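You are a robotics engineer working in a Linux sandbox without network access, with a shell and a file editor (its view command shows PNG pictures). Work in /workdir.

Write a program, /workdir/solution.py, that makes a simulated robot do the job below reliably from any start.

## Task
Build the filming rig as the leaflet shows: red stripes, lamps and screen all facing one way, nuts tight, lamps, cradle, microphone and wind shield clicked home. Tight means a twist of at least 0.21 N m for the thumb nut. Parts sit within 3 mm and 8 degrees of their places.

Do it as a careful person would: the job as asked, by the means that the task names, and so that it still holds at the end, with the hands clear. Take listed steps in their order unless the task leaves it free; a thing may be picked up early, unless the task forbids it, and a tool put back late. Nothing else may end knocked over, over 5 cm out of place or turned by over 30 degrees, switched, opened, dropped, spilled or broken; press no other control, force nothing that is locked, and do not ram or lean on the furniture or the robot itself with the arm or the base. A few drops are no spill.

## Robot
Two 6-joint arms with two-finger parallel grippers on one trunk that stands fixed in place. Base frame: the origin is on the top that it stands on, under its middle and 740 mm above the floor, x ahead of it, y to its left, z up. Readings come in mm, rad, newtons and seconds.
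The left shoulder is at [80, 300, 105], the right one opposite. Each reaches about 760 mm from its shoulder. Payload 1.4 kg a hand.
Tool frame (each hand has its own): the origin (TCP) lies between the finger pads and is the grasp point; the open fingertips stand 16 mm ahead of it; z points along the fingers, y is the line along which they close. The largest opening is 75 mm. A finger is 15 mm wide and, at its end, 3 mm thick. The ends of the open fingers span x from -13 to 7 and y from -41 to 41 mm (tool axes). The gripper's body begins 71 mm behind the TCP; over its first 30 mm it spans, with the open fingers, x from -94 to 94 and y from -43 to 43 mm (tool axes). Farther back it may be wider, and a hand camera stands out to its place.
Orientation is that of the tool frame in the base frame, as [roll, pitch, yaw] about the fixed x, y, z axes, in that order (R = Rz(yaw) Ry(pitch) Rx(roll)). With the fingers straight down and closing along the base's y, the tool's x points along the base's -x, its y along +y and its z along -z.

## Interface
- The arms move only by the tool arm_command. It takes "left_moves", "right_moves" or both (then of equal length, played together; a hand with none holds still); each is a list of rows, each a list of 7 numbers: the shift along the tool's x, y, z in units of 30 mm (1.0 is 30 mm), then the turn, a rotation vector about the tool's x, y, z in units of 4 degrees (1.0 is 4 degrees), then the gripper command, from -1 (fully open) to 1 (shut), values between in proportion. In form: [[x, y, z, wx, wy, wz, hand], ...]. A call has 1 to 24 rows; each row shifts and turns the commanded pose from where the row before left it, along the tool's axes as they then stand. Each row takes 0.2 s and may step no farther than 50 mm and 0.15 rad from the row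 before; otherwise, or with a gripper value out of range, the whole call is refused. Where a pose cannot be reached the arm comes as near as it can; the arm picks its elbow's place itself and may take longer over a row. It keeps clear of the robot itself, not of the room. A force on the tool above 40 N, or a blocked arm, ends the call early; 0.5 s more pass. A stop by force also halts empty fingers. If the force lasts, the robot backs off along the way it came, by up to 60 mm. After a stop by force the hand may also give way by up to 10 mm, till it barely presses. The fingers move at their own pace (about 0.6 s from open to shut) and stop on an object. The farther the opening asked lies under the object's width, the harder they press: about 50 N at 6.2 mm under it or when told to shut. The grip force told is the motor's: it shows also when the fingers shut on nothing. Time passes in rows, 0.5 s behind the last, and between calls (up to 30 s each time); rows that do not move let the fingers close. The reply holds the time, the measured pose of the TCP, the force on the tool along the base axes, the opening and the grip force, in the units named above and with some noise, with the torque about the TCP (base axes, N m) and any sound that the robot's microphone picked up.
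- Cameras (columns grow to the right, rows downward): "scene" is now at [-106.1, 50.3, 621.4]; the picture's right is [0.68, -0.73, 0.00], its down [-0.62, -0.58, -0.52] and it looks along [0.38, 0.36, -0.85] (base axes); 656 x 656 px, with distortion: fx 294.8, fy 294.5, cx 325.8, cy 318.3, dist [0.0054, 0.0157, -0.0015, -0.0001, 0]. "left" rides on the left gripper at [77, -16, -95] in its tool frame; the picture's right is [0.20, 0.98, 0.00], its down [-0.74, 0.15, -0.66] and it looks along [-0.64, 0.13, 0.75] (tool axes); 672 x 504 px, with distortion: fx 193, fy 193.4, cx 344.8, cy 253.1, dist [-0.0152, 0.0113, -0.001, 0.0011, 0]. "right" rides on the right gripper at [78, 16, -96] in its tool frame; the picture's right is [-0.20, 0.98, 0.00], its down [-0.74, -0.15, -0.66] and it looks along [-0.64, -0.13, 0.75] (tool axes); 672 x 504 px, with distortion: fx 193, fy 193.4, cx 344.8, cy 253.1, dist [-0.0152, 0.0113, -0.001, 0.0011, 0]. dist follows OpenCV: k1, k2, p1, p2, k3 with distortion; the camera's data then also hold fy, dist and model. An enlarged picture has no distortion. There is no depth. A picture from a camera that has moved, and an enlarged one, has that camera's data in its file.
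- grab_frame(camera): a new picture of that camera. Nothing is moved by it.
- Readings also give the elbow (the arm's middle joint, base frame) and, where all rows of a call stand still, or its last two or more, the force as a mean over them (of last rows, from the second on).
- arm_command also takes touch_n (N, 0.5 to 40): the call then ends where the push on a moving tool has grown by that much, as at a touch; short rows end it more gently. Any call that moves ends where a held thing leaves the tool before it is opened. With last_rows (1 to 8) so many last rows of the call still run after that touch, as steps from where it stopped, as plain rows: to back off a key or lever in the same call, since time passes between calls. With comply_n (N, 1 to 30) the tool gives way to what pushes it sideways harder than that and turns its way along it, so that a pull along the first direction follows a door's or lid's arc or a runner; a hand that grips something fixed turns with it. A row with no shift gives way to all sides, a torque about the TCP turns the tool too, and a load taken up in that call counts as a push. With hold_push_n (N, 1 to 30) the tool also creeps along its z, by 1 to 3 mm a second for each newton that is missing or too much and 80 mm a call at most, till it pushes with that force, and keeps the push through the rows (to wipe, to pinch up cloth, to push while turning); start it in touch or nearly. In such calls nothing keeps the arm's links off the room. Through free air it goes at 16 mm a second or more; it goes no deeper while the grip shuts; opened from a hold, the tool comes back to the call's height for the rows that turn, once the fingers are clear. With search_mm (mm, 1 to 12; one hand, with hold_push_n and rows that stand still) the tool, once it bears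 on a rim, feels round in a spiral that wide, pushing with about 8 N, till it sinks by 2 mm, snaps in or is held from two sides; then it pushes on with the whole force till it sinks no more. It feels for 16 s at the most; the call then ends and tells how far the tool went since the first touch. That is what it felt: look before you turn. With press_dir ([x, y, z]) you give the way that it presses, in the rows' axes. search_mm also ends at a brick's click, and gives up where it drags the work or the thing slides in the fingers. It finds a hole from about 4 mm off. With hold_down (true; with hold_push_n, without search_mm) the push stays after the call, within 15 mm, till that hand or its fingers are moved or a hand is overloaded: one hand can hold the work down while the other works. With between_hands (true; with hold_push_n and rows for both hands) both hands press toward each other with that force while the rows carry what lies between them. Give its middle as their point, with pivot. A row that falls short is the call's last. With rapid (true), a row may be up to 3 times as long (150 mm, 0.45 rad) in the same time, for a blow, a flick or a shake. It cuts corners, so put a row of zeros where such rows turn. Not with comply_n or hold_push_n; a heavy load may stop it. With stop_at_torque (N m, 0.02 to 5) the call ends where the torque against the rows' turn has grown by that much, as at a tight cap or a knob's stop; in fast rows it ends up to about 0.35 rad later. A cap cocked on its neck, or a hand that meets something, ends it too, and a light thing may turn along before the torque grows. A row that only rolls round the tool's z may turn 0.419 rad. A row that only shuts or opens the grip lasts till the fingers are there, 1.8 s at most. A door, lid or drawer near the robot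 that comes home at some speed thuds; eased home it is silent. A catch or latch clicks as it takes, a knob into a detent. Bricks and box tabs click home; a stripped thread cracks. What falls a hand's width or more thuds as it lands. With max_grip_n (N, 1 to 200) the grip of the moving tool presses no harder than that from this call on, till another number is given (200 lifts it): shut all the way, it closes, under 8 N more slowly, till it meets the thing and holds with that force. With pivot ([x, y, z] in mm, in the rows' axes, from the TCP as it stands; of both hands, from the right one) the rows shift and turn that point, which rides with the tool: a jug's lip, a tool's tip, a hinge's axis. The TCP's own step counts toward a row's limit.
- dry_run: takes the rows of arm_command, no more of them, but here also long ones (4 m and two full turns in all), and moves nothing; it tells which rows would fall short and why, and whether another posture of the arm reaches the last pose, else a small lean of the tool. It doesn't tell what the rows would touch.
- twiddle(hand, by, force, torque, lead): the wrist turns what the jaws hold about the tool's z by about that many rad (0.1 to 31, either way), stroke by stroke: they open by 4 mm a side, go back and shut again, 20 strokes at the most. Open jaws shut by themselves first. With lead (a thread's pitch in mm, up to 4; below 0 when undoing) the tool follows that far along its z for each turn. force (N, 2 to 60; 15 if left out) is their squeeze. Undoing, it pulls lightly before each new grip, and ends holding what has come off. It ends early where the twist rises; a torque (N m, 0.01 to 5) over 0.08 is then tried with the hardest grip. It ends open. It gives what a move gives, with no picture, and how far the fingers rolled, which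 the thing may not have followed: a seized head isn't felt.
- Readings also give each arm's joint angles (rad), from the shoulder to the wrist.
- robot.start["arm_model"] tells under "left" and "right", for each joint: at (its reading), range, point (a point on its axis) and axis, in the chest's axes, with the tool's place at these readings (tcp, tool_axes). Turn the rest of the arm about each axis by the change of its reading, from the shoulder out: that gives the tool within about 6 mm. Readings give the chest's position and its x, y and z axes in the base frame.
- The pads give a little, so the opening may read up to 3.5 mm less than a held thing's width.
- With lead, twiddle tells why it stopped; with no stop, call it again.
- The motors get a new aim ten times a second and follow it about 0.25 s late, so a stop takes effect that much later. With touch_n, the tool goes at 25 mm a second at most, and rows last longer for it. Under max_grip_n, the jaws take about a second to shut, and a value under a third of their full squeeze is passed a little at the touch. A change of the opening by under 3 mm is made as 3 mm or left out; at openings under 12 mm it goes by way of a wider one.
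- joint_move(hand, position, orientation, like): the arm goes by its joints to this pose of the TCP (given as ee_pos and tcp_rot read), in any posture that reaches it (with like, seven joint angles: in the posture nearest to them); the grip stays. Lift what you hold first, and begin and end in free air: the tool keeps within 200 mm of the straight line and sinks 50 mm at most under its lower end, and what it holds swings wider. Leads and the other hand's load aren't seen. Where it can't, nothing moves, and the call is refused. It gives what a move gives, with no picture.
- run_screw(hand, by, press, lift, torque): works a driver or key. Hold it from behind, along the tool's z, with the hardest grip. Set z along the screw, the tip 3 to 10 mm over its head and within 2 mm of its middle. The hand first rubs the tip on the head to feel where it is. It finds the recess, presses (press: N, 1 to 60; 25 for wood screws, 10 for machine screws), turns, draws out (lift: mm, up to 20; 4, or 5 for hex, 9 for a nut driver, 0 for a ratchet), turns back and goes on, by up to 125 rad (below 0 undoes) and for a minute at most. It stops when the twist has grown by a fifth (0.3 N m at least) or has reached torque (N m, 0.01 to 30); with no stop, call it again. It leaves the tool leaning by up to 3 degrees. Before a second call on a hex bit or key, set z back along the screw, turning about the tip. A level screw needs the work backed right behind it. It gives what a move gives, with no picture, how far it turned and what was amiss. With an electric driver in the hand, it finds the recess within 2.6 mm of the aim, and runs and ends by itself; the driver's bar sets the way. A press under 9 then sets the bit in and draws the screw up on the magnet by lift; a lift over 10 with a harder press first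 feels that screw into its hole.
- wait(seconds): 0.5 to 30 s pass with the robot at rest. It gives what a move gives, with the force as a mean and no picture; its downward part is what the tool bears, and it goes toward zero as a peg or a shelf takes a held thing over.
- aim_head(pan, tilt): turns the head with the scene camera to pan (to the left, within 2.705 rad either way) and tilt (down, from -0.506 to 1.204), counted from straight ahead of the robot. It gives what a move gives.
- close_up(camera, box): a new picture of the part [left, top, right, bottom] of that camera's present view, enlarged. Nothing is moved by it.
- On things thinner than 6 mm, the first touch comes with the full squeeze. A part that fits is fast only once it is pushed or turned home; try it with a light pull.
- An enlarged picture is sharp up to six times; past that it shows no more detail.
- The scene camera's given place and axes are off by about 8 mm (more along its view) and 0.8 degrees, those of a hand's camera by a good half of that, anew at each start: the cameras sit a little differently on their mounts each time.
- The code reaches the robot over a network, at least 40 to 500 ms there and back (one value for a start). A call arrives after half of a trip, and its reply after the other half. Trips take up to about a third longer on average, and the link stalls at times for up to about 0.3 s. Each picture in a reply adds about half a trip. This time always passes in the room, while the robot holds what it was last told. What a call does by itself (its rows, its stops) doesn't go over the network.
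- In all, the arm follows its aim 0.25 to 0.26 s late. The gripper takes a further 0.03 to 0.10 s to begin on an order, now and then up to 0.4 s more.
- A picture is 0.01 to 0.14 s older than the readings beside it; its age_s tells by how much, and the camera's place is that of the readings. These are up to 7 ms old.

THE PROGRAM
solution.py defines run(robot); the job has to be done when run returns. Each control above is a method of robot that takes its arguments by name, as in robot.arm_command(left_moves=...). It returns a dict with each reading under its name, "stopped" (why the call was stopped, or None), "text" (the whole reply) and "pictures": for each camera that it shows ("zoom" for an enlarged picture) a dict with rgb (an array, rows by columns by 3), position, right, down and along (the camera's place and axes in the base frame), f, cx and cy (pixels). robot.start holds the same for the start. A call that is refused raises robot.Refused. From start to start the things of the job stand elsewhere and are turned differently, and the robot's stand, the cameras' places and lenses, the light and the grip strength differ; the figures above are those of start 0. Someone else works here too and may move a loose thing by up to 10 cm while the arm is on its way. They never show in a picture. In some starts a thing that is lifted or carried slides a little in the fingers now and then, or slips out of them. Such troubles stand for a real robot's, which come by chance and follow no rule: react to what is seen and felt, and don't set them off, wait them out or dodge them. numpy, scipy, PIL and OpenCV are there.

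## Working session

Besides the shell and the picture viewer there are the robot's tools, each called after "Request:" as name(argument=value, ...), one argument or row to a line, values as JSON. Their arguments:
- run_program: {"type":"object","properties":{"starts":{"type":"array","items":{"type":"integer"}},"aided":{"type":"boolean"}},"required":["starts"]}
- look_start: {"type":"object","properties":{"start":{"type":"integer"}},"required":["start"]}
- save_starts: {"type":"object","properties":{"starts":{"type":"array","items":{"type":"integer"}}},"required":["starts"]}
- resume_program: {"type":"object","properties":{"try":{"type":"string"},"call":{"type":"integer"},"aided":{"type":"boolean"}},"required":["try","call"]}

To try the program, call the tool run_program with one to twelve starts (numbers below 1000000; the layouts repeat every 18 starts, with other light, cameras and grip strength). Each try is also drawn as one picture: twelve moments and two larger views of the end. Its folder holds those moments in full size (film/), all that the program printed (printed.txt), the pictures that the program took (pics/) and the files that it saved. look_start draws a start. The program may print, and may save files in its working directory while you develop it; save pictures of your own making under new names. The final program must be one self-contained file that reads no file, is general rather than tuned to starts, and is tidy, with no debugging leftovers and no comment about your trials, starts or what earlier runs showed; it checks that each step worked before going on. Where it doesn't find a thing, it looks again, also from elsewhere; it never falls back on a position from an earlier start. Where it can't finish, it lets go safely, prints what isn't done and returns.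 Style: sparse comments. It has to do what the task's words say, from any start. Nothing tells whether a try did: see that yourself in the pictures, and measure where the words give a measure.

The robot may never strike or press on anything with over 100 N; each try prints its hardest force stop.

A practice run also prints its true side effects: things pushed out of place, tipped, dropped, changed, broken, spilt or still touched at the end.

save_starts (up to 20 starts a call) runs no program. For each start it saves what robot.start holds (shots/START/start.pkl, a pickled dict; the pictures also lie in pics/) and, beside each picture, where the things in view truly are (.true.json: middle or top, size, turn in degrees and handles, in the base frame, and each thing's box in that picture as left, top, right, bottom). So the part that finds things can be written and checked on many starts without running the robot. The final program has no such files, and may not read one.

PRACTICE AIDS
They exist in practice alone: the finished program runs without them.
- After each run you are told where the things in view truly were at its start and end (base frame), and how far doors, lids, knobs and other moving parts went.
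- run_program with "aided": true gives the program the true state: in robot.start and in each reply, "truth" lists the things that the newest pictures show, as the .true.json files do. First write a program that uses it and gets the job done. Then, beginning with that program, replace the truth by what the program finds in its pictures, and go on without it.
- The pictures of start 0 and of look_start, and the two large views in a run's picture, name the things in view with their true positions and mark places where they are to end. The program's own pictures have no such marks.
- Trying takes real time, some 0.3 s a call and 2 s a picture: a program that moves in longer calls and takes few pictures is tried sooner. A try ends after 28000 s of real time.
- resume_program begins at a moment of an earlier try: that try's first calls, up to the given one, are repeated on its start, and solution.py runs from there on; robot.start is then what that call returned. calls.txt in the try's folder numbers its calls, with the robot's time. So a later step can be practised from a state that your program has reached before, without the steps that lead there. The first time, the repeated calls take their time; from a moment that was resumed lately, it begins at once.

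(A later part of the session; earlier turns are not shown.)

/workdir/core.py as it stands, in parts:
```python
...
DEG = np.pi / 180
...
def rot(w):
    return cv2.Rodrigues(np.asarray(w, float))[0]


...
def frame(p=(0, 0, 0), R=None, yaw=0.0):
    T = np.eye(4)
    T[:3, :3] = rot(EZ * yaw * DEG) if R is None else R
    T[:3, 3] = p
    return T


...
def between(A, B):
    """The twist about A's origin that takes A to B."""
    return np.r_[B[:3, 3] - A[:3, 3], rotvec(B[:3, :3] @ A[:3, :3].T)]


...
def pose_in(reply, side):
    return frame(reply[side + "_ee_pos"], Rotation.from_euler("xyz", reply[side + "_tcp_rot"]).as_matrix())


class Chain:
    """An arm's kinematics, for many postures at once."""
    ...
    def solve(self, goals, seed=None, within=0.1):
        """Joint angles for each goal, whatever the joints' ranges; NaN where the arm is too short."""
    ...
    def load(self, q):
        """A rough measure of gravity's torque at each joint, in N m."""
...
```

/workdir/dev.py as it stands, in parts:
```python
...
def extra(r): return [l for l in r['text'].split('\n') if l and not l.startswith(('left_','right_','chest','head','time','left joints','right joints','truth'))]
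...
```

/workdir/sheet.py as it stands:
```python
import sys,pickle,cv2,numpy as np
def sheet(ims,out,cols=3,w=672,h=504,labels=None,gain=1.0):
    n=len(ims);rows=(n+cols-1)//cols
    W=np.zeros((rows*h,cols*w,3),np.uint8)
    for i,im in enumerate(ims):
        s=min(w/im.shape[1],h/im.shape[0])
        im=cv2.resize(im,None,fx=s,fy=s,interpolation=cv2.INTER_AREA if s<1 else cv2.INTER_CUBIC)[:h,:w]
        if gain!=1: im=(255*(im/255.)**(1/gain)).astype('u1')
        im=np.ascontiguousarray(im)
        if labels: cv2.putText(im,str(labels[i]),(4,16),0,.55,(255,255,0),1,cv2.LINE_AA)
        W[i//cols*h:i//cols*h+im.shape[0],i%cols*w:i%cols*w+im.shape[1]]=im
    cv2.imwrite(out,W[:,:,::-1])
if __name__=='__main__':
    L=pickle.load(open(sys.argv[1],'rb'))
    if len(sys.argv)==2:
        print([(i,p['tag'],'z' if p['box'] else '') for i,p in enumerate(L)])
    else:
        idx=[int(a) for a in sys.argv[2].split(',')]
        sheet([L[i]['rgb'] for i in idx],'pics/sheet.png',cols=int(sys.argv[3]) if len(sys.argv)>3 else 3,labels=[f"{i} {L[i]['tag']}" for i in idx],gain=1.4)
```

```bash
cd /workdir && awk '/^ *\[(2[5-9]|[3-5][0-9])\]/' runs/024_start8/dev.txt | cut -c1-200 | head -70
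```

```text
  [25] t76 pick/move/follow at [352.  96.  39.] F [-4.  3. -1.] gap 46.1 0.0
   [26] fit remote+0 0.69 moved [-0.1  0.1  0.1] 0.1deg 0.3s
   [26] agreement remote 0.79
   [26] agreement remote 0.79
  [27] t78 seize/move/follow at [354.  96.  25.] F [ 2. -3.  1.] gap 46.1 0.0
   [28] fit remote+0 0.65 moved [ 1.  -0.1  0.5] 0.2deg 0.2s
   [28] agreement remote 0.71
   [28] fit remote+0 0.71 moved [-1.1  0.3  1.6] 2.1deg 0.1s
   [28] agreement remote 0.77
  [29] t79 settle/move/follow at [351.  97.  18.] F [-1. -1.  2.] gap 46.1 0.1
  [30] t80 settle/move/follow at [352.  98.  18.] F [ 1. -2.  0.] gap 46.1 0.1
  [31] t82 pick/seize/grip at [352.  98.  18.] F [-0. -0.  0.] gap 29.3 54.4
  [32] t83 rise/move/follow at [351.  96.  31.] F [ 4. -0. -0.] gap 29.3 54.2
   [33] fit remote+0 0.82 moved [-0.2  0.  -0.8] 0.7deg 0.1s
  [35] t87 install/set_in/travel at [353.  97. 118.] F [ 1. -1.  0.] gap 29.3 54.0
  [36] t92 install/set_in/travel at [250. 447.  51.] F [ 0.  2. -0.] gap 29.3 53.9 OFF [-1.8 -1.7 21.5] [-0.4  0.2  0.2]
   [37] fit base+0 0.83 moved [-2.7 -1.8  0.5] 0.3deg 0.3s
   [37] fit remote+0 0.86 moved [-0.   0.2  0.1] 0.1deg 0.1s
  [38] t94 line_up/move/follow at [252. 448.  44.] F [ 0. -0.  0.] gap 29.3 54.3 OFF [ 0.6  0.3 14.8] [-0.1 -0.2  0.2]
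   [39] fit base+0 0.75 moved [ 0.6 -0.4 -1.6] 0.3deg 0.1s
   [39] fit remote+0 0.72 moved [ 0.1 -0.   0.4] 0.3deg 0.2s
  [40] t96 line_up/move/follow at [253. 447.  38.] F [2. 1. 1.] gap 29.3 54.1 OFF [ 0.  -0.3  9.1] [-0.1 -0.4 -0.2]
   [41] fit base+0 0.76 moved [ 0.1 -0.8 -0.1] 0.2deg 0.1s
   [41] fit remote+0 0.67 moved [0.  0.1 0.2] 0.2deg 0.4s
  [42] t98 line_up/move/follow at [252. 447.  35.] F [-1.  1. -0.] gap 29.3 54.1 OFF [-1.  -0.   6.8] [-0.2  0.2 -0.2]
  [43] t98 line_up/move/follow at [253. 448.  36.] F [ 0.  0. -2.] gap 29.3 54.5 OFF [-0.5  0.7  7.1] [ 0.1 -0.   0.4]
  [44] t99 line_up/move/follow at [254. 447.  36.] F [ 1. -1.  0.] gap 29.3 53.7 OFF [ 0.4 -0.4  6.9] [ 0.1  0.1 -0.1]
  [45] t101 lower/move/follow at [253. 447.  32.] F [ 0. -1.  6.] gap 29.3 54.5 OFF [0.1 0.2 3.2] [ 0.1  0.2 -0.1]
  [46] t106 set_in/lower/follow at [253. 448.  32.] F [-1. -1.  3.] gap 29.3 53.9 OFF [-0.4  1.   3.4] [ 0.2  0.1 -0.1]
  [47] t108 lower/move/follow at [253. 448.  32.] F [-2. -2.  6.] gap 29.3 54.5 OFF [-0.   0.5  3.1] [ 0.2  0.1 -0.3]
  [48] t109 line_up/move/follow at [254. 448.  39.] F [-0. -0. -1.] gap 29.3 54.3 OFF [ 0.2  0.7 10.1] [ 0.   0.5 -0.2]
   [49] fit base+0 0.86 moved [-0.2 -2.5 -0.2] 0.2deg 0.1s
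   [49] fit remote+0 0.71 moved [ 0.  -0.   0.1] 0.2deg 0.3s
  [50] t111 line_up/move/follow at [254. 446.  39.] F [4. 3. 0.] gap 29.3 54.2 OFF [ 1.   0.8 10.8] [ 0.2 -0.1  0.1]
   [51] fit base+0 0.85 moved [ 0.4 -0.5 -0.2] 0.2deg 0.1s
   [51] fit remote+0 0.74 moved [ 0. -0.  0.] 0.1deg 0.4s
  [52] t112 line_up/move/follow at [253. 446.  38.] F [0. 2. 1.] gap 29.3 54.1 OFF [0.2 1.2 9.8] [ 0.4 -0.1  0.2]
  [53] t113 line_up/move/follow at [253. 446.  38.] F [1. 0. 0.] gap 29.3 53.8 OFF [0.5 1.6 9.5] [ 0.5 -0.3 -0.1]
  [54] t114 line_up/move/follow at [253. 446.  37.] F [-0.  1.  1.] gap 29.3 54.4 OFF [0.  1.5 8. ] [ 0.5 -0.3 -0.1]
  [55] t115 line_up/move/follow at [252. 446.  36.] F [-1.  0.  1.] gap 29.3 53.8 OFF [-0.4  1.1  7. ] [ 0.2 -0.1  0.1]
  [56] t116 lower/move/follow at [253. 445.  32.] F [-0. -0.  6.] gap 29.3 54.2 OFF [0.3 0.8 3.5] [0.3 0.  0.1]
  [57] t122 set_in/lower/follow at [252. 445.  32.] F [-1.  1.  3.] gap 29.3 54.6 OFF [-0.4  0.8  3.6] [ 0.7 -0.2  0.3]
  [58] t123 lower/move/follow at [252. 445.  32.] F [-0. -1.  5.] gap 29.3 53.9 OFF [-0.4  0.9  3.4] [ 0.7 -0.2  0.3]
  [59] t124 line_up/move/follow at [251. 446.  38.] F [ 1. -1. -2.] gap 29.3 53.7 OFF [-1.7  1.2  9.2] [0.3 0.5 0.4]
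```

```bash
cd /workdir && cat > t20.py <<'E'
from dev import *
import glob
d='runs/024_start3'; start,log=pickle.load(open(d+'/log.pkl','rb'))
c=Chain(start,'left'); print(c.range/DEG)
aim=None
for n in range(169,200):
    k,kw,r=log[n-1]
    if k=='joint_move': aim=frame(kw['position'],Rotation.from_euler('xyz',kw['orientation']).as_matrix())
    if k=='arm_command' and aim is not None:
        for row in kw['left_moves']: aim=aim@frame(np.array(row[:3])*30,rot(np.array(row[3:6])*4*DEG))
    if 'left_ee_pos' in r and aim is not None and k in('joint_move','arm_command'):
        T=pose_in(r,'left'); q=c.solve(T,None,np.inf)[0]; qa=c.solve(aim,q,np.inf)[0]
        print(n,k[:5],'q',(q/DEG).round(1),'read',(np.array(r['left_joint angles'])[c.JOINTS]/DEG).round(1),'aim-q',((qa-q)/DEG).round(1),between(T,aim)[:3].round(1),extra(r))
E
python3 t20.py | cut -c1-260; for f in runs/02[34]*/dev.txt; do awk '/== .* 0 remote/{exit} /lower\/move/{l=$0} END{print l}' $f | sed 's/.* F /F /' | cut -c1-80; done
```

```text
[[-148.  173.]
 [ -88.  118.]
 [  18.  175.]
 [ -88.   88.]
 [   2.  178.]
 [-118.  118.]]
169 joint q [ -7.8 -32.4 128.7  71.3 101.   33. ] read [ -7.9 -32.3 128.7  71.3 101.   33. ] aim-q [-0.2  0.1 -0.4  0.5 -0.  -0.2] [-0.7  0.5  1.4] []
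170 arm_c q [-63.4  52.7  26.1  81.2  91.9  -7. ] read [-63.3  52.7  26.1  81.2  91.8  -7. ] aim-q [-0.   1.5 -2.6  1.4 -0.1  0. ] [ 0.4  0.5 -1.4] []
171 arm_c q [-65.2  55.4  23.   81.2  91.8  -8.1] read [-65.2  55.3  23.5  80.9  91.7  -8.2] aim-q [-0.2  1.8 -3.2  1.9 -0.3 -0.3] [-0.7  0.5 -1.8] []
173 arm_c q [-65.4  58.7  19.2  83.6  91.3  -8.2] read [-65.4  59.   18.7  83.9  91.4  -8.1] aim-q [-0.  -0.2  0.3 -0.1 -0.3 -0.1] [ 0.1 -0.4 -0.1] []
174 arm_c q [-65.3  52.4  23.4  81.   91.3  -8.2] read [-65.3  52.7  22.7  81.3  91.2  -8.2] aim-q [-0.2  0.4 -1.2  0.4 -0.1 -0.2] [-0.7  1.6  2.4] []
175 joint q [-65.4  52.7  21.8  81.4  91.   -8.2] read [-65.4  53.3  20.8  82.   91.1  -8.3] aim-q [-0.   0.   0.3 -0.   0.1 -0.2] [-0.9 -0.2 -1.7] []
176 arm_c q [-65.4  55.4  24.1  81.   91.1  -8.2] read [-65.4  56.   23.   81.6  91.1  -8.2] aim-q [-0.   2.8 -5.8  3.2 -0.1 -0.1] [0.4 0.7 1.5] []
178 arm_c q [-65.4  59.2  17.4  84.6  91.2  -8.2] read [-65.4  58.8  18.2  84.1  91.1  -8.2] aim-q [ 0.1  0.1  0.3 -0.1 -0.  -0.1] [ 0.6 -0.5 -2.4] []
179 arm_c q [-65.2  53.8  18.9  83.1  91.3  -8.2] read [-65.2  54.3  17.8  83.7  91.2  -8.2] aim-q [-0.2  0.3 -0.7  0.3 -0.2 -0.1] [-0.9  0.5  0.8] []
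180 joint q [-65.3  53.7  19.5  82.9  91.1  -8.3] read [-65.3  54.2  18.5  83.4  91.1  -8.3] aim-q [-0.   0.3 -1.3  0.6  0.  -0.1] [-0.1  0.4  3. ] []
181 arm_c q [-65.2  55.   24.7  80.9  91.2  -8.2] read [-65.2  55.1  24.5  81.   91.2  -8.2] aim-q [-0.   3.7 -8.1  4.1 -0.1 -0. ] [0.8 1.8 2.8] []
183 arm_c q [-65.3  57.2  21.4  82.3  91.   -8.2] read [-65.3  56.5  22.9  81.5  91.   -8.2] aim-q [ 0.1  2.9 -5.8  3.   0.1  0.1] [ 0.7  0.5 -0.4] []
185 arm_c q [-65.3  57.1  32.7  74.4  91.1  -8.3] read [-65.3  57.4  32.2  74.6  91.1  -8.3] aim-q [-0.   1.2 -2.4  1.1 -0.   0.1] [0.8 1.6 0.3] []
186 arm_c q [-65.2  58.9  20.5  82.1  91.1  -8.2] read [-65.2  59.   20.2  82.3  91.1  -8.1] aim-q [ 0.   1.4 -3.4  1.8  0.  -0.1] [0.1 0.5 2.5] []
187 joint q [-65.3  59.   19.3  82.7  91.1  -8.1] read [-65.3  59.6  18.2  83.3  91.1  -8.1] aim-q [ 0.1  1.3 -2.2  1.2  0.1 -0.1] [ 0.7 -0.3 -1.6] []
188 arm_c q [-65.2  58.8  17.7  84.2  91.1  -8. ] read [-65.2  59.3  16.7  84.7  91.2  -8.1] aim-q [ 0.   0.5 -2.1  1.1  0.1 -0.1] [-0.3 -0.   4.9] []
190 arm_c q [-65.3  57.7  19.8  83.   91.2  -8.1] read [-65.3  57.6  20.2  82.8  91.2  -8.1] aim-q [ 0.   0.2 -0.4  0.3  0.  -0.1] [-0.2 -0.2 -0.4] []
191 arm_c q [-65.2  52.6  20.7  81.7  91.4  -8.2] read [-65.1  53.1  19.8  82.2  91.5  -8.2] aim-q [ 0.  -0.3 -0.3  0.2 -0.1  0. ] [ 0.4 -0.5  3.5] []
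192 joint q [-65.1  52.4  21.3  81.6  91.3  -8.3] read [-65.1  52.8  20.6  81.9  91.4  -8.2] aim-q [-0.  -0.  -0.9  0.4 -0.   0.1] [-0.   0.2  4. ] []
193 arm_c q [-65.3  54.7  23.8  81.1  91.   -8.3] read [-65.3  55.   23.2  81.4  91.1  -8.3] aim-q [ 0.1  2.8 -5.5  2.8  0.2  0.1] [0.9 1.1 0. ] []
195 arm_c q [-65.1  57.7  20.5  82.7  91.3  -8.2] read [-65.1  57.3  21.3  82.3  91.3  -8.2] aim-q [-0.1  1.3 -2.2  1.2 -0.1  0. ] [-0.6  0.4 -1.1] []
196 arm_c q [-65.   53.7  19.1  82.7  91.3  -8.3] read [-65.   53.6  19.3  82.6  91.3  -8.2] aim-q [ 0.1 -0.4  0.7 -0.4  0.2  0.1] [0.3 0.1 0.6] []
197 joint q [-65.   53.5  19.3  82.5  91.4  -8.2] read [-65.   53.6  19.3  82.6  91.3  -8.2] aim-q [ 0.  -0.2  0.5 -0.3  0.1  0. ] [-0.2  0.1 -0.3] []
198 arm_c q [-65.2  56.8  19.9  82.9  91.3  -8.2] read [-65.2  57.2  19.   83.4  91.2  -8.2] aim-q [-0.   1.7 -2.7  1.6 -0.   0. ] [-0.1 -0.4 -2.7] []
F [1. 0. 5.] gap 29.0 49.9 OFF [ 0.2 -0.1  1.4] [-0.1  0.1 -0.1]
F [-1. -0.  4.] gap 29.2 59.8 OFF [-0.3  0.7  0.7] [0.1 0.  0.1]
F [-0.  1.  4.] gap 29.2 56.5 OFF [ 0.1 -0.4  0.1] [-0.2 -0.  -0.1]
F [-1.  1.  8.] gap 29.0 59.2 OFF [-0.9  0.3  2.9] [ 0.  -0.1 -0. ]
F [-1. -1.  7.] gap 29.2 59.3 OFF [-0.1  0.7  2.9] [0.4 0.  0.1]
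F [-1. -1.  3.] gap 29.2 50.4 OFF [-0.5  0.2  0.5] [-0.  0.  0.]
F [-1.  0.  5.] gap 28.9 59.3 OFF [0.5 0.8 2.6] [ 0.2 -0.   0.1]
F [ 0. -0.  2.] gap 29.3 54.1 OFF [0.6 0.2 0.2] [ 0.1 -0.5 -0.1]
F [-3.  0.  5.] gap 28.9 58.0 OFF [0.2 1.2 2.3] [ 0.4 -0.3  0.3]
F [-0. -0.  6.] gap 29.0 58.9 OFF [0.3 0.4 3. ] [ 0.2 -0.2  0. ]
F [-1. -0.  5.] gap 29.2 59.0 OFF [0.9 0.9 2.9] [ 0.7 -0.1 -0.1]
F [-1.  0.  3.] gap 29.0 50.9 OFF [ 0.5 -0.1  1.4] [ 0.1 -0.2 -0.2]


F [ 0. -0.  4.] gap 29.0 54.2 OFF [0.8 1.5 4.6] [ 1.2 -0.4 -0.1]
F [-2. -0.  4.] gap 28.9 55.9 OFF [ 0.3 -1.1  0.5] [-0.4  0.2 -0. ]
```

```bash
cd /workdir && awk '/== .* 14 filter/{p=1} p' runs/024_start9/dev.txt | cut -c1-210 | sed -n 12,62p
```

```text
  [777] t1360 pick/move/follow at [173. 657.  93.] F [-0. -5. -2.] gap 24.8 0.0 stops so far: 1, the hardest at 40 N
   [778] fit phone tray+1 0.85 moved [0.1 0.2 0.4] 0.1deg 0.1s
   [778] agreement phone 0.78
   [778] agreement phone 0.78
  [779] t1362 seize/move/follow at [175. 659.  62.] F [1. 4. 1.] gap 24.8 0.1 stops so far: 1, the hardest at 40 N
   [780] fit phone tray+1 0.90 moved [ 0.3 -0.2  0.2] 0.2deg 0.1s
   [780] agreement phone 0.91
   [780] agreement phone 0.91
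  [781] t1363 settle/move/follow at [173. 659.  57.] F [-0. -2. -0.] gap 24.8 0.1 stops so far: 1, the hardest at 40 N
  [782] t1364 settle/move/follow at [174. 658.  57.] F [1. 1. 0.] gap 24.8 0.1 stops so far: 1, the hardest at 40 N
  [783] t1365 pick/seize/grip at [174. 658.  57.] F [ 1.  1. -0.] gap 8.1 56.6 stops so far: 1, the hardest at 40 N
  [784] t1367 rise/move/follow at [174. 660.  87.] F [-0. -1. -2.] gap 8.1 56.4 stops so far: 1, the hardest at 40 N
   [785] fit phone+0 0.87 moved [ 0.1  0.2 -0.3] 0.2deg 0.0s
  [788] t1379 ready_hand/hand_over/travel at [416.  77. 186.] F [ 1.  0. -1.] gap 8.1 55.7 stops so far: 1, the hardest at 40 N
  [789] t1380 ready_hand/hand_over/travel at [416.  77. 166.] F [ 1.  0. -0.] gap 8.1 55.8 stops so far: 1, the hardest at 40 N
   [790] fit phone+0 0.93 moved [-0.1  0.   0. ] 0.1deg 0.0s
  [792] t1387 ready_hand/hand_over/travel at [282.  46. 350.] F [-0.  3.  2.] gap 24.1 0.0 stops so far: 1, the hardest at 40 N
  [793] t1390 ready_hand/hand_over/travel at [287.  65. 233.] F [ 3. -0. 16.] gap 24.1 0.1 stops so far: 1, the hardest at 40 N
Trouble with the phone: something is in the hand's way.
  [794] t1395 draw_back/move/follow at [230.  55. 231.] F [0. 1. 0.] gap 24.1 0.0 stops so far: 1, the hardest at 40 N
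  [796] t1399 hand_over/make_way/travel at [231.  53. 315.] F [ 1. -0. -1.] gap 24.1 0.0 stops so far: 1, the hardest at 40 N
  [797] t1404 hand_over/make_way/travel at [ 409. -301.  151.] F [-1.  1. -0.] gap 24.1 0.0 stops so far: 1, the hardest at 40 N
  [799] t1407 ready_hand/hand_over/travel at [419.  73. 170.] F [-2.  1. -4.] gap 8.1 55.9 stops so far: 1, the hardest at 40 N
   [800] fit phone+0 0.90 moved [ 0.1 -0.  -0.1] 0.1deg 0.0s
Trouble with the phone: no clear way for the arm.
  [802] t1411 ready_hand/hand_over/travel at [419.  72. 172.] F [ 0.  0. -2.] gap 8.1 56.2 stops so far: 1, the hardest at 40 N
   [803] fit phone+0 0.92 moved [ 0. -0. -0.] 0.0deg 0.0s
Trouble with the phone: no clear way for the arm.
  [805] t1416 ready_hand/hand_over/travel at [420.  72. 173.] F [-2.  1. -4.] gap 8.1 56.4 stops so far: 1, the hardest at 40 N
   [806] fit phone+0 0.93 moved [ 0. -0. -0.] 0.0deg 0.0s
Trouble with the phone: no clear way for the arm.
  [808] t1420 ready_hand/hand_over/travel at [421.  72. 174.] F [ 2. -1. -1.] gap 8.1 55.6 stops so far: 1, the hardest at 40 N
   [809] fit phone+0 0.94 moved [-0. -0. -0.] 0.0deg 0.0s
Trouble with the phone: no clear way for the arm.
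  [811] t1425 ready_hand/hand_over/travel at [420.  71. 174.] F [ 4. -2. -0.] gap 8.1 55.6 stops so far: 1, the hardest at 40 N
   [812] fit phone+0 0.93 moved [-0.  0. -0.] 0.0deg 0.0s
Trouble with the phone: no clear way for the arm.
  [814] t1430 ready_hand/hand_over/travel at [420.  73. 174.] F [ 2. -1. -1.] gap 8.1 55.8 stops so far: 1, the hardest at 40 N
   [815] fit phone+0 0.94 moved [-0.  0.  0.] 0.0deg 0.0s
Trouble with the phone: no clear way for the arm.
  [817] t1434 ready_hand/hand_over/travel at [420.  72. 175.] F [ 3. -1. -0.] gap 8.1 56.2 stops so far: 1, the hardest at 40 N
   [818] fit phone+0 0.93 moved [-0.  0. -0.] 0.0deg 0.0s
Trouble with the phone: no clear way for the arm.
Traceback (most recent call last):
  File "solution.py", line 44, in run
    B.install(seat); checkpoint(B,f'{k} {seat.body.kind} done')
    ~~~~~~~~~^^^^^^
  File "/workdir/core.py", line 1741, in install
    raise Trouble(f"the {body.kind} cannot be set in")
core.Trouble: the phone cannot be set in
```

```bash
cd /workdir && awk '/== .* 14 filter/{p=1} p' runs/024_start2/dev.txt | cut -c1-210 | grep -v agreement | sed -n 14,75p
```

```text
   [772] fit phone tray+1 0.96 moved [ 0.4  0.6 -0. ] 0.2deg 0.1s
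  [773] t1326 settle/move/follow at [120. 640.  58.] F [0. 0. 1.] gap 24.8 0.1 stops so far: 1, the hardest at 40 N
  [774] t1328 pick/seize/grip at [120. 640.  57.] F [0. 0. 1.] gap 8.2 58.9 stops so far: 1, the hardest at 40 N
  [775] t1330 rise/move/follow at [120. 643.  86.] F [-0. -3. -3.] gap 8.2 59.2 stops so far: 1, the hardest at 40 N
   [776] fit phone+0 0.94 moved [-0.1 -0.2 -0.1] 0.1deg 0.0s
  [778] t1334 ready_hand/hand_over/travel at [122. 645. 106.] F [-1. -1. -4.] gap 8.2 59.0 stops so far: 1, the hardest at 40 N
  [780] t1343 ready_hand/hand_over/travel at [426.  74. 181.] F [-2.  2. -4.] gap 8.2 59.5 stops so far: 1, the hardest at 40 N
   [781] fit phone+0 0.93 moved [-0. -0. -0.] 0.0deg 0.0s
  [783] t1348 ready_hand/hand_over/travel at [ 418. -298.  283.] F [-0. -1. -1.] gap 23.9 0.1 stops so far: 1, the hardest at 40 N
  [784] t1353 ready_hand/hand_over/travel at [271.  50. 340.] F [ 1.  0. -0.] gap 23.9 0.2 stops so far: 1, the hardest at 40 N
  [785] t1356 ready_hand/hand_over/travel at [269.  48. 145.] F [-0.  2. -0.] gap 23.9 0.1 stops so far: 1, the hardest at 40 N
   [786] fit base+15 0.12 moved [-0.  0.  0.] 0.0deg 0.4s
   [786] fit phone+0 0.78 moved [ 6.8 14.3  2.8] 6.4deg 0.1s
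  [787] t1358 settle/move/follow at [290.  57. 132.] F [-1. -1.  2.] gap 23.9 0.1 stops so far: 1, the hardest at 40 N
   [788] fit phone+0 0.96 moved [-4.   1.   5.6] 4.7deg 0.1s
  [789] t1360 seize/move/follow at [324.  59. 137.] F [ 1. -1.  0.] gap 23.9 0.1 stops so far: 1, the hardest at 40 N
   [790] fit phone+0 0.97 moved [-1.5  0.8  1.1] 0.4deg 0.0s
  [791] t1362 settle/move/follow at [326.  60. 135.] F [-1. -1. -1.] gap 23.9 0.1 stops so far: 1, the hardest at 40 N
  [792] t1363 settle/move/follow at [326.  60. 136.] F [-2. -2. -1.] gap 23.9 0.3 stops so far: 1, the hardest at 40 N
  [793] t1364 hand_over/seize/grip at [325.  63. 135.] F [-1. -2.  0.] gap 8.4 59.3 stops so far: 1, the hardest at 40 N
  [794] t1365 ready_hand/hand_over/grip at [428.  73. 187.] F [ 3. -1.  1.] gap 20.2 0.0 stops so far: 1, the hardest at 40 N
  [795] t1367 draw_back/move/follow at [406.  79. 225.] F [-3.  3. -4.] gap 20.2 0.0 stops so far: 1, the hardest at 40 N
  [797] t1370 hand_over/make_way/travel at [405.  80. 246.] F [-3.  1. -2.] gap 20.2 0.1 stops so far: 1, the hardest at 40 N
  [799] t1377 hand_over/make_way/travel at [301. 559. 170.] F [3. 2. 1.] gap 20.2 0.0 stops so far: 1, the hardest at 40 N
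   [800] fit phone+0 0.90 moved [-1.1  0.2  1.9] 1.5deg 0.0s
  [802] t1384 install/set_in/travel at [178. 235. 227.] F [2. 5. 0.] gap 8.2 58.8 OFF [ 2.  -7.4 36.5] [-2.4  0.3 -1.1] stops so far: 1, the hardest at 40 N
   [803] fit base+15 0.73 moved [-25.2   1.7  -5.7] 2.4deg 0.7s
   [803] fit phone+0 0.64 moved [-0.1 -0.3  0.1] 0.2deg 0.1s
  [804] t1387 line_up/move/follow at [181. 238. 224.] F [-3. -6. -6.] gap 8.2 59.0 OFF [ 3.5 -4.4 35.5] [-1.1 -0.2 -0.2] stops so far: 1, the hardest at 40 N
   [805] fit base+15 0.82 moved [-0.5 -0.5 -0.2] 0.1deg 0.5s
   [805] fit phone+0 0.89 moved [0.  0.4 0.4] 0.5deg 0.0s
  [806] t1389 line_up/move/follow at [178. 240. 225.] F [ 0. -1. -2.] gap 8.2 59.1 OFF [ 0.  -1.7 36.6] [-0.4 -0.1  0. ] stops so far: 1, the hardest at 40 N
   [807] fit base+15 0.83 moved [-0.4  0.2  0.1] 0.1deg 0.5s
   [807] fit phone+0 0.88 moved [0.  0.2 0.2] 0.2deg 0.0s
  [808] t1391 line_up/move/follow at [177. 241. 223.] F [-0. -1. -3.] gap 8.2 59.3 OFF [-0.5 -0.7 35.5] [-0.2 -0.   0.1] stops so far: 1, the hardest at 40 N
  [809] t1392 line_up/move/follow at [177. 241. 223.] F [-1. -1. -3.] gap 8.2 59.3 OFF [-0.7 -0.7 35.6] [-0.2 -0.   0.2] stops so far: 1, the hardest at 40 N
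  [810] t1393 line_up/move/follow at [177. 243. 222.] F [ 1.  0. -2.] gap 8.2 58.8 OFF [-0.1  2.3 34.7] [ 0.1 -0.1  0. ] stops so far: 1, the hardest at 40 N
  [811] t1394 line_up/move/follow at [179. 243. 222.] F [1. 4. 1.] gap 8.2 58.9 OFF [ 0.6  1.4 34. ] [0.1 0.2 0.1] stops so far: 1, the hardest at 40 N
  [812] t1396 lower/move/follow at [176. 242. 207.] F [1. 4. 1.] gap 8.2 59.0 OFF [-2.1 -0.1 18.5] [-0.5  0.4  0.2] stops so far: 1, the hardest at 40 N
  [813] t1398 lower/move/follow at [177. 242. 193.] F [ 1.  1. -0.] gap 8.2 59.7 OFF [-1.1  0.2  4.6] [-0.3  0.4  0.2] stops so far: 1, the hardest at 40 N
  [814] t1399 lower/move/follow at [177. 243. 189.] F [1. 0. 0.] gap 8.2 59.1 OFF [-1.3  2.   1.5] [0.5 0.2 0.3] stops so far: 1, the hardest at 40 N
  [815] t1400 set_in/move/follow at [176. 242. 187.] F [-1. -4. -1.] gap 8.2 59.2 OFF [-2.   0.8 -0.4] [ 0.  -0.1  0.1] stops so far: 1, the hardest at 40 N
  [816] t1402 set_in/move/follow at [178. 242. 190.] F [ 0.  4. -1.] gap 8.2 59.7 OFF [0.2 0.6 2.5] [ 0.3  0.  -0.1] stops so far: 1, the hardest at 40 N
  [817] t1403 set_in/let_go/grip at [177. 246. 197.] F [ 1.  0. -1.] gap 18.3 0.0 stops so far: 1, the hardest at 40 N
  [818] t1405 rise/move/follow at [176. 245. 233.] F [-1. -6. -3.] gap 18.3 0.1 stops so far: 1, the hardest at 40 N
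   [819] fit base+16 0.76 moved [-1.2 -0.4 -1.8] 0.3deg 0.5s
   [820] fit base+16 0.78 moved [-0.1 -0.1  0.4] 0.1deg 0.6s
== [820] t=1405 15 phone done
  [822] t1410 run/park/travel at [179. 248. 276.] F [-0. -1. -1.] gap 18.3 0.0 stops so far: 1, the hardest at 40 N
  [824] t1419 run/park/travel at [ 410. -298.  148.] F [2. 1. 0.] gap 18.3 0.1 stops so far: 1, the hardest at 40 N
  [826] t1424 run/park/travel at [411. 301. 152.] F [3. 1. 2.] gap 20.2 0.0 stops so far: 1, the hardest at 40 N
errors [ 0.    0.18 -1.23  5.38 -0.48  0.87] [0.   0.05 0.3  0.53 1.47 0.  ] [-0.    0.   -4.61 -0.25 -0.67  0.  ] [ 79.04 -15.92 -97.39]
errors [-0.1   0.62  0.45  0.46 -1.75  3.24] [-0.    0.05  0.01  0.23  0.38 -0.  ] [-15.07  -5.95  -0.54   0.24  -1.99  -0.  ] [ 76.26  16.33 -97.11]
   base (array([0., 0., 0.]), 0.0)
   lamp tray (array([ -58.2, -334.9,   -0. ]), 2.9)
   phone tray (array([-31.4, 293.8,  -0. ]), 7.7)
finished
calls 826 pics 193 real 2200
```

```bash
cd /workdir && cat > t20.py <<'E'
from dev import *
d='runs/'+sys.argv[1]; side=sys.argv[2]; a,b=map(int,sys.argv[3:5]); start,log=pickle.load(open(d+'/log.pkl','rb'))
c=Chain(start,side)
aim=None
for n in range(a,b+1):
    k,kw,r=log[n-1]
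    if k=='joint_move' and kw['hand']==side: aim=frame(kw['position'],Rotation.from_euler('xyz',kw['orientation']).as_matrix())
    elif k=='arm_command' and aim is not None and side+'_moves' in kw:
        for row in kw[side+'_moves']: aim=aim@frame(np.array(row[:3])*30,rot(np.array(row[3:6])*4*DEG))
    else: continue
    T=pose_in(r,side); q=c.solve(T,None,np.inf)[0]; qa=c.solve(aim,q,np.inf)[0]
    print(n,k[:5],T[:3,3].round(),'z',T[:3,2].round(2),'read',(np.array(r[side+'_joint angles'])[c.JOINTS]/DEG).round(),'aim-q',((qa-q)/DEG).round(1),between(T,aim)[:3].round(1),'elbow',r[side+'_elbow'],extra(r))
E
python3 t20.py 024_start9 right 785 797; python3 t20.py 024_start2 right 779 792;  grep -h STOP runs/024_start{2,9}/dev.txt; ls runs/024_start9/film
```

```text
791 joint [ 420. -293.  144.] z [ 0.13  0.02 -0.99] read [ 0. 23. 71. 78. 89.  2.] aim-q [-0.3 -0.2 -0.1  0.1 -0.1 -0.1] [-0.3 -1.5  1.6] elbow [183.9, -299.1, 347.9] ['stops so far: 1, the hardest at 40 N']
792 arm_c [302.  46. 346.] z [ 0.97  0.1  -0.21] read [ 76.   9.  73.  41. 156.  10.] aim-q [ 0.3  0.1 -0.4  0.4  0.6  0.2] [-1.2 -0.2  1.6] elbow [75.1, -241.9, 365.9] ['stops so far: 1, the hardest at 40 N']
793 arm_c [307.  68. 229.] z [ 0.99  0.13 -0.07] read [ 76.   5. 115. -18. 158.  12.] aim-q [ 0.2  4.7  3.8 12.6 -1.3 -1. ] [ -8.3 -21.6 -81.7] elbow [70.0, -260.2, 368.0] ['stops so far: 1, the hardest at 40 N']
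794 arm_c [249.  57. 228.] z [ 0.99  0.13 -0.08] read [ 85.   1. 116.  -6. 167.  21.] aim-q [ 0.2 -0.1 -0.2 -1.1  0.6 -0.6] [-0.7  0.7  4.5] elbow [61.9, -277.0, 368.9] ['stops so far: 1, the hardest at 40 N']
795 joint [250.  57. 228.] z [ 0.99  0.13 -0.08] read [ 85.   1. 116.  -6. 167.  21.] aim-q [ 0.2 -0.2 -0.2 -1.   0.4 -0.5] [-0.8  0.7  4.5] elbow [61.9, -277.0, 368.9] ['stops so far: 1, the hardest at 40 N']
796 arm_c [251.  55. 313.] z [ 0.99  0.13 -0.08] read [ 85.  -1.  98.  14. 167.  20.] aim-q [-0.  -0.1 -0.6  0.   0.1 -0.1] [ 0.4 -0.5  4.2] elbow [61.0, -284.1, 369.0] ['stops so far: 1, the hardest at 40 N']
797 arm_c [ 420. -296.  149.] z [ 0.14  0.02 -0.99] read [-0. 23. 71. 78. 89.  2.] aim-q [-0.   0.3 -0.3  0.5 -0.2 -0.2] [-0.9  0.1 -0.4] elbow [182.1, -300.1, 348.9] ['stops so far: 1, the hardest at 40 N']
782 joint [ 427. -326.  134.] z [ 0.17 -0.02 -0.99] read [-3. 22. 75. 73. 90. -6.] aim-q [-0.2 -0.1 -0.3  0.4 -0.2 -0.1] [-0.5 -1.1  1.6] elbow [179.1, -306.0, 349.9] ['stops so far: 1, the hardest at 40 N']
783 arm_c [ 440. -326.  276.] z [ 0.56 -0.04 -0.83] read [-3. 10. 61. 74. 91. -6.] aim-q [-0.2 -0.5  0.1 -0.1 -0.1 -0.1] [-1.5 -1.   2.9] elbow [127.9, -304.2, 365.0] ['stops so far: 1, the hardest at 40 N']
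784 arm_c [305.  42. 339.] z [ 0.99  0.   -0.17] read [ 76.  10.  74.  40. 163.  17.] aim-q [ 0.2 -0.1 -0.2 -0.   0.5  0.2] [-1.1 -0.6  2.4] elbow [76.1, -236.0, 365.1] ['stops so far: 1, the hardest at 40 N']
785 arm_c [299.  40. 144.] z [ 0.99 -0.   -0.16] read [ 77.  12. 117.  -4. 164.  19.] aim-q [-0.1  0.5  0.  -0.5 -0.3 -0.1] [ 0.8  1.3 -3.2] elbow [77.0, -227.0, 363.1] ['stops so far: 1, the hardest at 40 N']
787 arm_c [320.  53. 133.] z [ 1.    0.02 -0.09] read [ 75.  16. 122. -31. 163.   6.] aim-q [-0.1  0.2  0.   0.2 -0.2  0.1] [ 0.7 -0.1 -2.1] elbow [85.1, -209.0, 357.8] ['stops so far: 1, the hardest at 40 N']
789 arm_c [356.  54. 139.] z [ 0.99  0.01 -0.17] read [ 69.  17. 115. -17. 156.  12.] aim-q [-0.   0.2 -0.7  1.  -0.   0.5] [0.5 1.2 0.7] elbow [94.0, -211.0, 357.9] ['stops so far: 1, the hardest at 40 N']
791 arm_c [357.  54. 140.] z [ 0.99  0.01 -0.16] read [ 69.  17. 114. -17. 157.  12.] aim-q [-0.2  0.2 -0.7  0.4 -0.3  0.1] [1.7 2.2 2. ] elbow [95.1, -209.0, 356.9] ['stops so far: 1, the hardest at 40 N']
792 arm_c [358.  55. 140.] z [ 0.99  0.01 -0.17] read [ 69.  17. 114. -17. 156.  12.] aim-q [-0.2  0.1 -0.5 -0.4 -0.4 -0.2] [2.  2.6 2.8] elbow [95.1, -209.0, 356.9] ['stops so far: 1, the hardest at 40 N']
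   [88] STOP stopped in row 1 (left hand): the force on the tool passed its limit at 40 N (the readings are from after the stop); the commanded pose is now the measured one
   [380] STOP stopped in row 15 (left hand): the torque grew by the amount asked; the commanded pose is now the measured one
   [526] STOP stopped in row 16 (left hand): the torque grew by the amount asked; the commanded pose is now the measured one
   [85] STOP stopped in row 1 (left hand): the force on the tool passed its limit at 40 N (the readings are from after the stop); the commanded pose is now the measured one
   [406] STOP stopped in row 15 (left hand): the torque grew by the amount asked; the commanded pose is now the measured one
   [541] STOP stopped in row 15 (left hand): the torque grew by the amount asked; the commanded pose is now the measured one
00_0s.png
01_52s.png
02_108s.png
03_157s.png
04_221s.png
05_344s.png
06_478s.png
07_736s.png
08_867s.png
09_1016s.png
10_1255s.png
11_1435s.png
```

```bash
cd /workdir && awk '/^ *\[(7[89]|8[0-9]|9[0-9]|1[0-4][0-9])\]/' runs/024_start9/dev.txt | sed 's/stops so far.*//' | grep -v 'fit base\|agreement' | cut -c1-170 | head -64; echo;  awk '/^ *\[(8[5-9]|9[0-2])\]/' runs/024_start2/dev.txt | cut -c1-170
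```

```text
  [78] t160 install/pick/travel at [360.  67.  72.] F [ 2. -1.  0.] gap 49.6 0.1
   [79] fit shield+0 0.75 moved [ 0.1  0.3 -2. ] 0.4deg 0.1s
  [80] t162 pick/move/follow at [361.  65.  62.] F [ 1. -1.  1.] gap 49.6 0.1
   [81] fit shield+0 0.88 moved [0.1 0.3 0.8] 0.1deg 0.1s
  [82] t164 seize/move/follow at [360.  63.  29.] F [1. 0. 2.] gap 49.6 0.1
   [83] fit shield+0 0.88 moved [-0.  -0.1  0.5] 0.1deg 0.0s
  [84] t165 settle/move/follow at [360.  65.  24.] F [ 3. -2.  1.] gap 49.6 0.0
   [85] STOP stopped in row 1 (left hand): the force on the tool passed its limit at 40 N (the readings are from after the stop); the commanded pose is now the measured o
  [86] t167 pick/seize/grip at [362.  64.  31.] F [-3.  3. -1.] gap 22.9 11.1 
  [87] t169 rise/move/follow at [362.  65.  42.] F [ 0. -1. -0.] gap 22.9 11.2 
   [88] fit shield+0 0.48 moved [ 6.3 -4.8 -3. ] 5.2deg 0.1s
  [90] t175 install/set_in/travel at [264. 248. 146.] F [ 3. -1.  2.] gap 22.9 10.8 OFF [ 0.1 -1.  41. ] [-0.1 -0.1  0.1] 
   [91] fit shield+0 0.48 moved [ 0.1  0.2 -0.5] 1.4deg 0.2s
  [92] t177 line_up/move/follow at [265. 251. 136.] F [-0. -1. -1.] gap 22.9 11.1 OFF [-0.8  0.7 31.1] [ 0.2 -0.2  0.2] 
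   [93] fit shield+0 0.54 moved [  3.1 -13.8  13.4] 39.4deg 0.3s
  [94] t183 line_up/move/follow at [261. 249. 122.] F [ 1. -1.  0.] gap 22.9 11.1 OFF [ 0.8  0.5 24.8] [ -4.2 -12.2   0.4] 
   [95] fit shield+0 0.45 moved [ 0.  -0.1  0. ] 0.1deg 0.1s
  [96] t184 line_up/move/follow at [259. 248. 124.] F [-0.  0. -0.] gap 22.9 11.0 OFF [ 1.1 -0.8 26. ] [ -3.5 -13.    0. ] 
  [97] t185 line_up/move/follow at [259. 249. 123.] F [-1.  2. -0.] gap 22.9 11.4 OFF [-0.2 -0.4 25.5] [ -3.2 -12.7  -0.2] 
  [98] t187 lower/move/follow at [261. 250. 117.] F [-1. -0.  3.] gap 22.9 11.3 OFF [-2.4  0.6 19. ] [-1.4 -8.6 -0.4] 
  [99] t192 set_in/lower/follow at [260. 252. 116.] F [-0.  1.  0.] gap 22.9 10.9 OFF [-4.8  1.  17.8] [-1.1 -7.8 -0.2] 
  [100] t194 lower/move/follow at [260. 252. 115.] F [-2.  2. -1.] gap 22.9 10.5 OFF [-5.2  1.5 17.4] [-0.6 -7.  -0.3] 
  [101] t195 line_up/move/follow at [259. 251. 127.] F [ 2. -1.  0.] gap 22.9 11.1 OFF [-1.8  1.  29.4] [ -2.7 -12.7   0.2] 
   [102] fit shield+0 0.45 moved [ 0.  -0.1 -0. ] 0.2deg 0.4s
  [103] t197 line_up/move/follow at [259. 249. 124.] F [ 0. -0.  0.] gap 22.9 10.7 OFF [-0.3  0.2 26.8] [ -3.5 -13.5  -0. ] 
   [104] fit shield+0 0.47 moved [-0.   0.4 -0. ] 0.9deg 0.2s
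  [105] t199 line_up/move/follow at [259. 249. 123.] F [-1.  0.  0.] gap 22.9 10.8 OFF [-0.4 -0.1 25.6] [ -2.8 -12.3  -0.4] 
  [106] t200 lower/move/follow at [262. 249. 117.] F [-1.  1.  2.] gap 22.9 11.1 OFF [-0.2  0.3 19.2] [-1.6 -8.  -0.1] 
  [107] t206 set_in/lower/follow at [262. 251. 117.] F [-1. -1.  2.] gap 22.9 10.4 OFF [-1.7  2.  19.1] [-1.2 -7.8 -0.2] 
  [108] t207 lower/move/follow at [263. 250. 117.] F [-0.  1.  3.] gap 22.9 11.4 OFF [-1.6  1.6 18.9] [-1.  -7.  -0.5] 
  [109] t209 line_up/move/follow at [259. 248. 126.] F [-0. -0. -0.] gap 22.9 11.1 OFF [ 0.8 -1.3 28. ] [ -3.3 -12.6   0.2] 
   [110] fit shield+0 0.48 moved [ 0.  -0.1  0. ] 0.3deg 0.1s
  [111] t210 line_up/move/follow at [260. 248. 125.] F [-0. -1.  1.] gap 22.9 10.8 OFF [ 0.8 -0.2 27.4] [ -3.5 -12.8   0.1] 
   [112] fit shield+0 0.48 moved [ 0.  0. -0.] 0.1deg 0.1s
  [113] t212 line_up/move/follow at [260. 249. 124.] F [ 2. -3.  0.] gap 22.9 10.4 OFF [ 0.5  0.7 26.3] [ -3.1 -12.3   0. ] 
  [114] t213 line_up/move/follow at [260. 249. 123.] F [-0.  0.  0.] gap 22.9 10.9 OFF [ 0.1  0.2 25.1] [ -3.  -11.9  -0.1] 
  [115] t215 lower/move/follow at [262. 249. 117.] F [-3.  0.  1.] gap 22.9 11.2 OFF [-1.   0.9 18.9] [-1.5 -7.7 -0.6] 
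  [116] t221 set_in/lower/follow at [262. 250. 117.] F [-2.  3.  1.] gap 22.9 11.0 OFF [-2.3  1.2 19.3] [-0.8 -7.3 -0.8] 
  [117] t222 lower/move/follow at [262. 250. 117.] F [-1.  2.  4.] gap 22.9 10.8 OFF [-2.4  1.2 19. ] [-0.7 -6.6 -0.9] 
  [118] t224 line_up/move/follow at [258. 249. 127.] F [ 2. -2. -0.] gap 22.9 11.0 OFF [-0.5 -1.  29. ] [ -3.3 -12.9  -0.2] 
   [119] fit shield+0 0.45 moved [-0.  0.  0.] 0.1deg 0.1s
  [120] t225 line_up/move/follow at [258. 249. 126.] F [-0.  0. -1.] gap 22.9 10.3 OFF [-1.1 -0.3 28.8] [ -3.  -12.7   0. ] 
   [121] fit shield+0 0.42 moved [ 0.  -0.1  0. ] 0.5deg 0.4s
  [122] t227 line_up/move/follow at [260. 249. 122.] F [ 0.  0. -0.] gap 22.9 11.1 OFF [-0.2  0.3 24.2] [ -2.8 -11.8  -0.1] 
  [123] t229 lower/move/follow at [262. 250. 117.] F [-0. -0.  4.] gap 22.9 11.2 OFF [-1.3  0.7 19. ] [-1.9 -8.  -0.5] 
  [124] t234 set_in/lower/follow at [262. 250. 118.] F [ 1. -2.  2.] gap 22.9 10.7 OFF [-1.3  1.2 19.5] [-1.4 -8.3 -0.4] 
  [125] t236 lower/move/follow at [262. 250. 117.] F [-0. -1.  3.] gap 22.9 10.8 OFF [-1.5  1.1 19.1] [-1.3 -7.9 -0.5] 
  [126] t237 rise/move/follow at [263. 250. 135.] F [ 3. -2.  0.] gap 22.9 10.7 OFF [ 3.3  4.2 38.3] [ -3.5 -17.   -0.5] 
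  [128] t240 install/set_in/travel at [288. 244. 184.] F [ 1.  1. -2.] gap 22.9 11.5 OFF [-24.5 -28.6  90.3] [  44.9  -17.2 -158.9] 
  [130] t249 install/set_in/travel at [264. 246. 157.] F [1. 1. 0.] gap 22.9 10.3 OFF [ 1.1 -0.3 58.8] [ 0.7 -0.6 -0.7] 
  [131] t250 install/set_in/travel at [263. 246. 138.] F [1. 1. 0.] gap 22.9 11.0 OFF [ 1.5  0.  40. ] [ 0.7 -0.6 -0.5] 
   [132] fit shield+0 0.43 moved [ -0.2 -18.    4.8] 44.3deg 0.7s
  [133] t257 line_up/move/follow at [264. 243. 128.] F [-1.  1. -2.] gap 22.9 11.3 OFF [-0.  -0.1 29. ] [-0.9  0.1  0.1] 
   [134] fit shield+0 0.40 moved [-0.  -0.2 -0.7] 1.8deg 0.5s
  [135] t259 line_up/move/follow at [264. 241. 126.] F [-1.  1.  0.] gap 22.9 10.2 OFF [-1.   0.2 26.7] [-0.1  0.   0. ] 
   [136] fit shield+0 0.40 moved [ 0.  -0.   0.1] 0.2deg 0.4s
  [137] t261 line_up/move/follow at [264. 242. 126.] F [-2.  0. -0.] gap 22.9 10.8 OFF [-0.3 -0.6 26.4] [-0.3 -0.2  0.3] 
  [138] t263 lower/move/follow at [262. 242. 115.] F [-0. -0. -0.] gap 31.8 56.1 OFF [ 0.7  1.6 15.8] [ 0.4  0.2 -0.2] 
  [139] t265 lower/move/follow at [263. 242. 111.] F [0. 0. 7.] gap 31.8 56.4 OFF [ 0.8  0.8 11.6] [ 0.4 -0.3 -0.2] 
  [140] t270 set_in/lower/follow at [263. 242. 111.] F [-0. -1.  4.] gap 31.8 55.9 OFF [ 0.4  0.5 11.8] [ 0.4 -0.5 -0.1] 
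  [141] t271 lower/move/follow at [263. 241. 111.] F [-0.  1.  6.] gap 31.8 55.7 OFF [-0.3  0.9 11.7] [ 0.4 -0.5 -0.3] 
  [142] t273 line_up/move/follow at [262. 242. 128.] F [-1.  1. -0.] gap 31.8 56.1 OFF [ 1.4  1.9 28.5] [ 0.6  0.3 -0.1] 
   [143] fit shield+0 0.95 moved [-1.4 -6.5 12.8] 4.5deg 0.1s
  [144] t275 line_up/move/follow at [265. 251. 114.] F [ 1. -1.  1.] gap 31.8 56.2 OFF [ 0.8 -0.3 27.1] [0.4 0.3 0.3] 

  [85] t168 seize/move/follow at [370.  76.  30.] F [ 3. -0.  0.] gap 49.6 0.0
   [86] fit shield+0 0.90 moved [-0.8  0.5  0.2] 0.1deg 0.0s
   [86] agreement shield 0.93
   [86] agreement shield 0.93
  [87] t170 settle/move/follow at [369.  77.  24.] F [-1.  1.  0.] gap 49.6 0.1
   [88] STOP stopped in row 1 (left hand): the force on the tool passed its limit at 40 N (the readings are from after the stop); the commanded pose is now the measured o
  [89] t172 pick/seize/grip at [370.  78.  31.] F [-3.  3. -1.] gap 25.0 7.8 stops so far: 1, the hardest at 40 N
  [90] t173 rise/move/follow at [370.  78.  42.] F [-1.  1. -1.] gap 25.0 8.0 stops so far: 1, the hardest at 40 N
   [91] fit shield+0 0.52 moved [ 9.3 -5.5  5.2] 22.7deg 0.2s
```

```bash
cd /workdir && cat ov.py | head -20; python3 - <<'E'
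import cv2,numpy as np
ims=[cv2.resize(cv2.imread(f'/workdir/runs/024_start{s}/ov{n:04d}.jpg'),(560,420)) for s,n in ((9,83),(9,88),(9,93),(9,134),(9,143),(3,98))]
cv2.imwrite('/workdir/pics/sheet.png',np.vstack([np.hstack(ims[:3]),np.hstack(ims[3:])]))
E
```

```text
import sys,glob,cv2
from sheet import sheet
d=sys.argv[1] if sys.argv[1].startswith('/') else glob.glob(f'runs/{sys.argv[1]}*')[0]
fs=sorted(glob.glob(d+'/ov*.jpg'))
if len(sys.argv)<3: print([int(f[-8:-4]) for f in fs]); sys.exit()
sel=[]
for a in sys.argv[2].split(','):
    lo,hi=(a.split('-')*2)[:2]; sel+=[f for f in fs if int(lo)<=int(f[-8:-4])<=int(hi)]
sel=sel[:12];c=int(sys.argv[3]) if len(sys.argv)>3 else min(3,len(sel))
sheet([cv2.imread(f)[:,:,::-1] for f in sel],'pics/sheet.png',cols=c,labels=[f[-8:-4] for f in sel])
```

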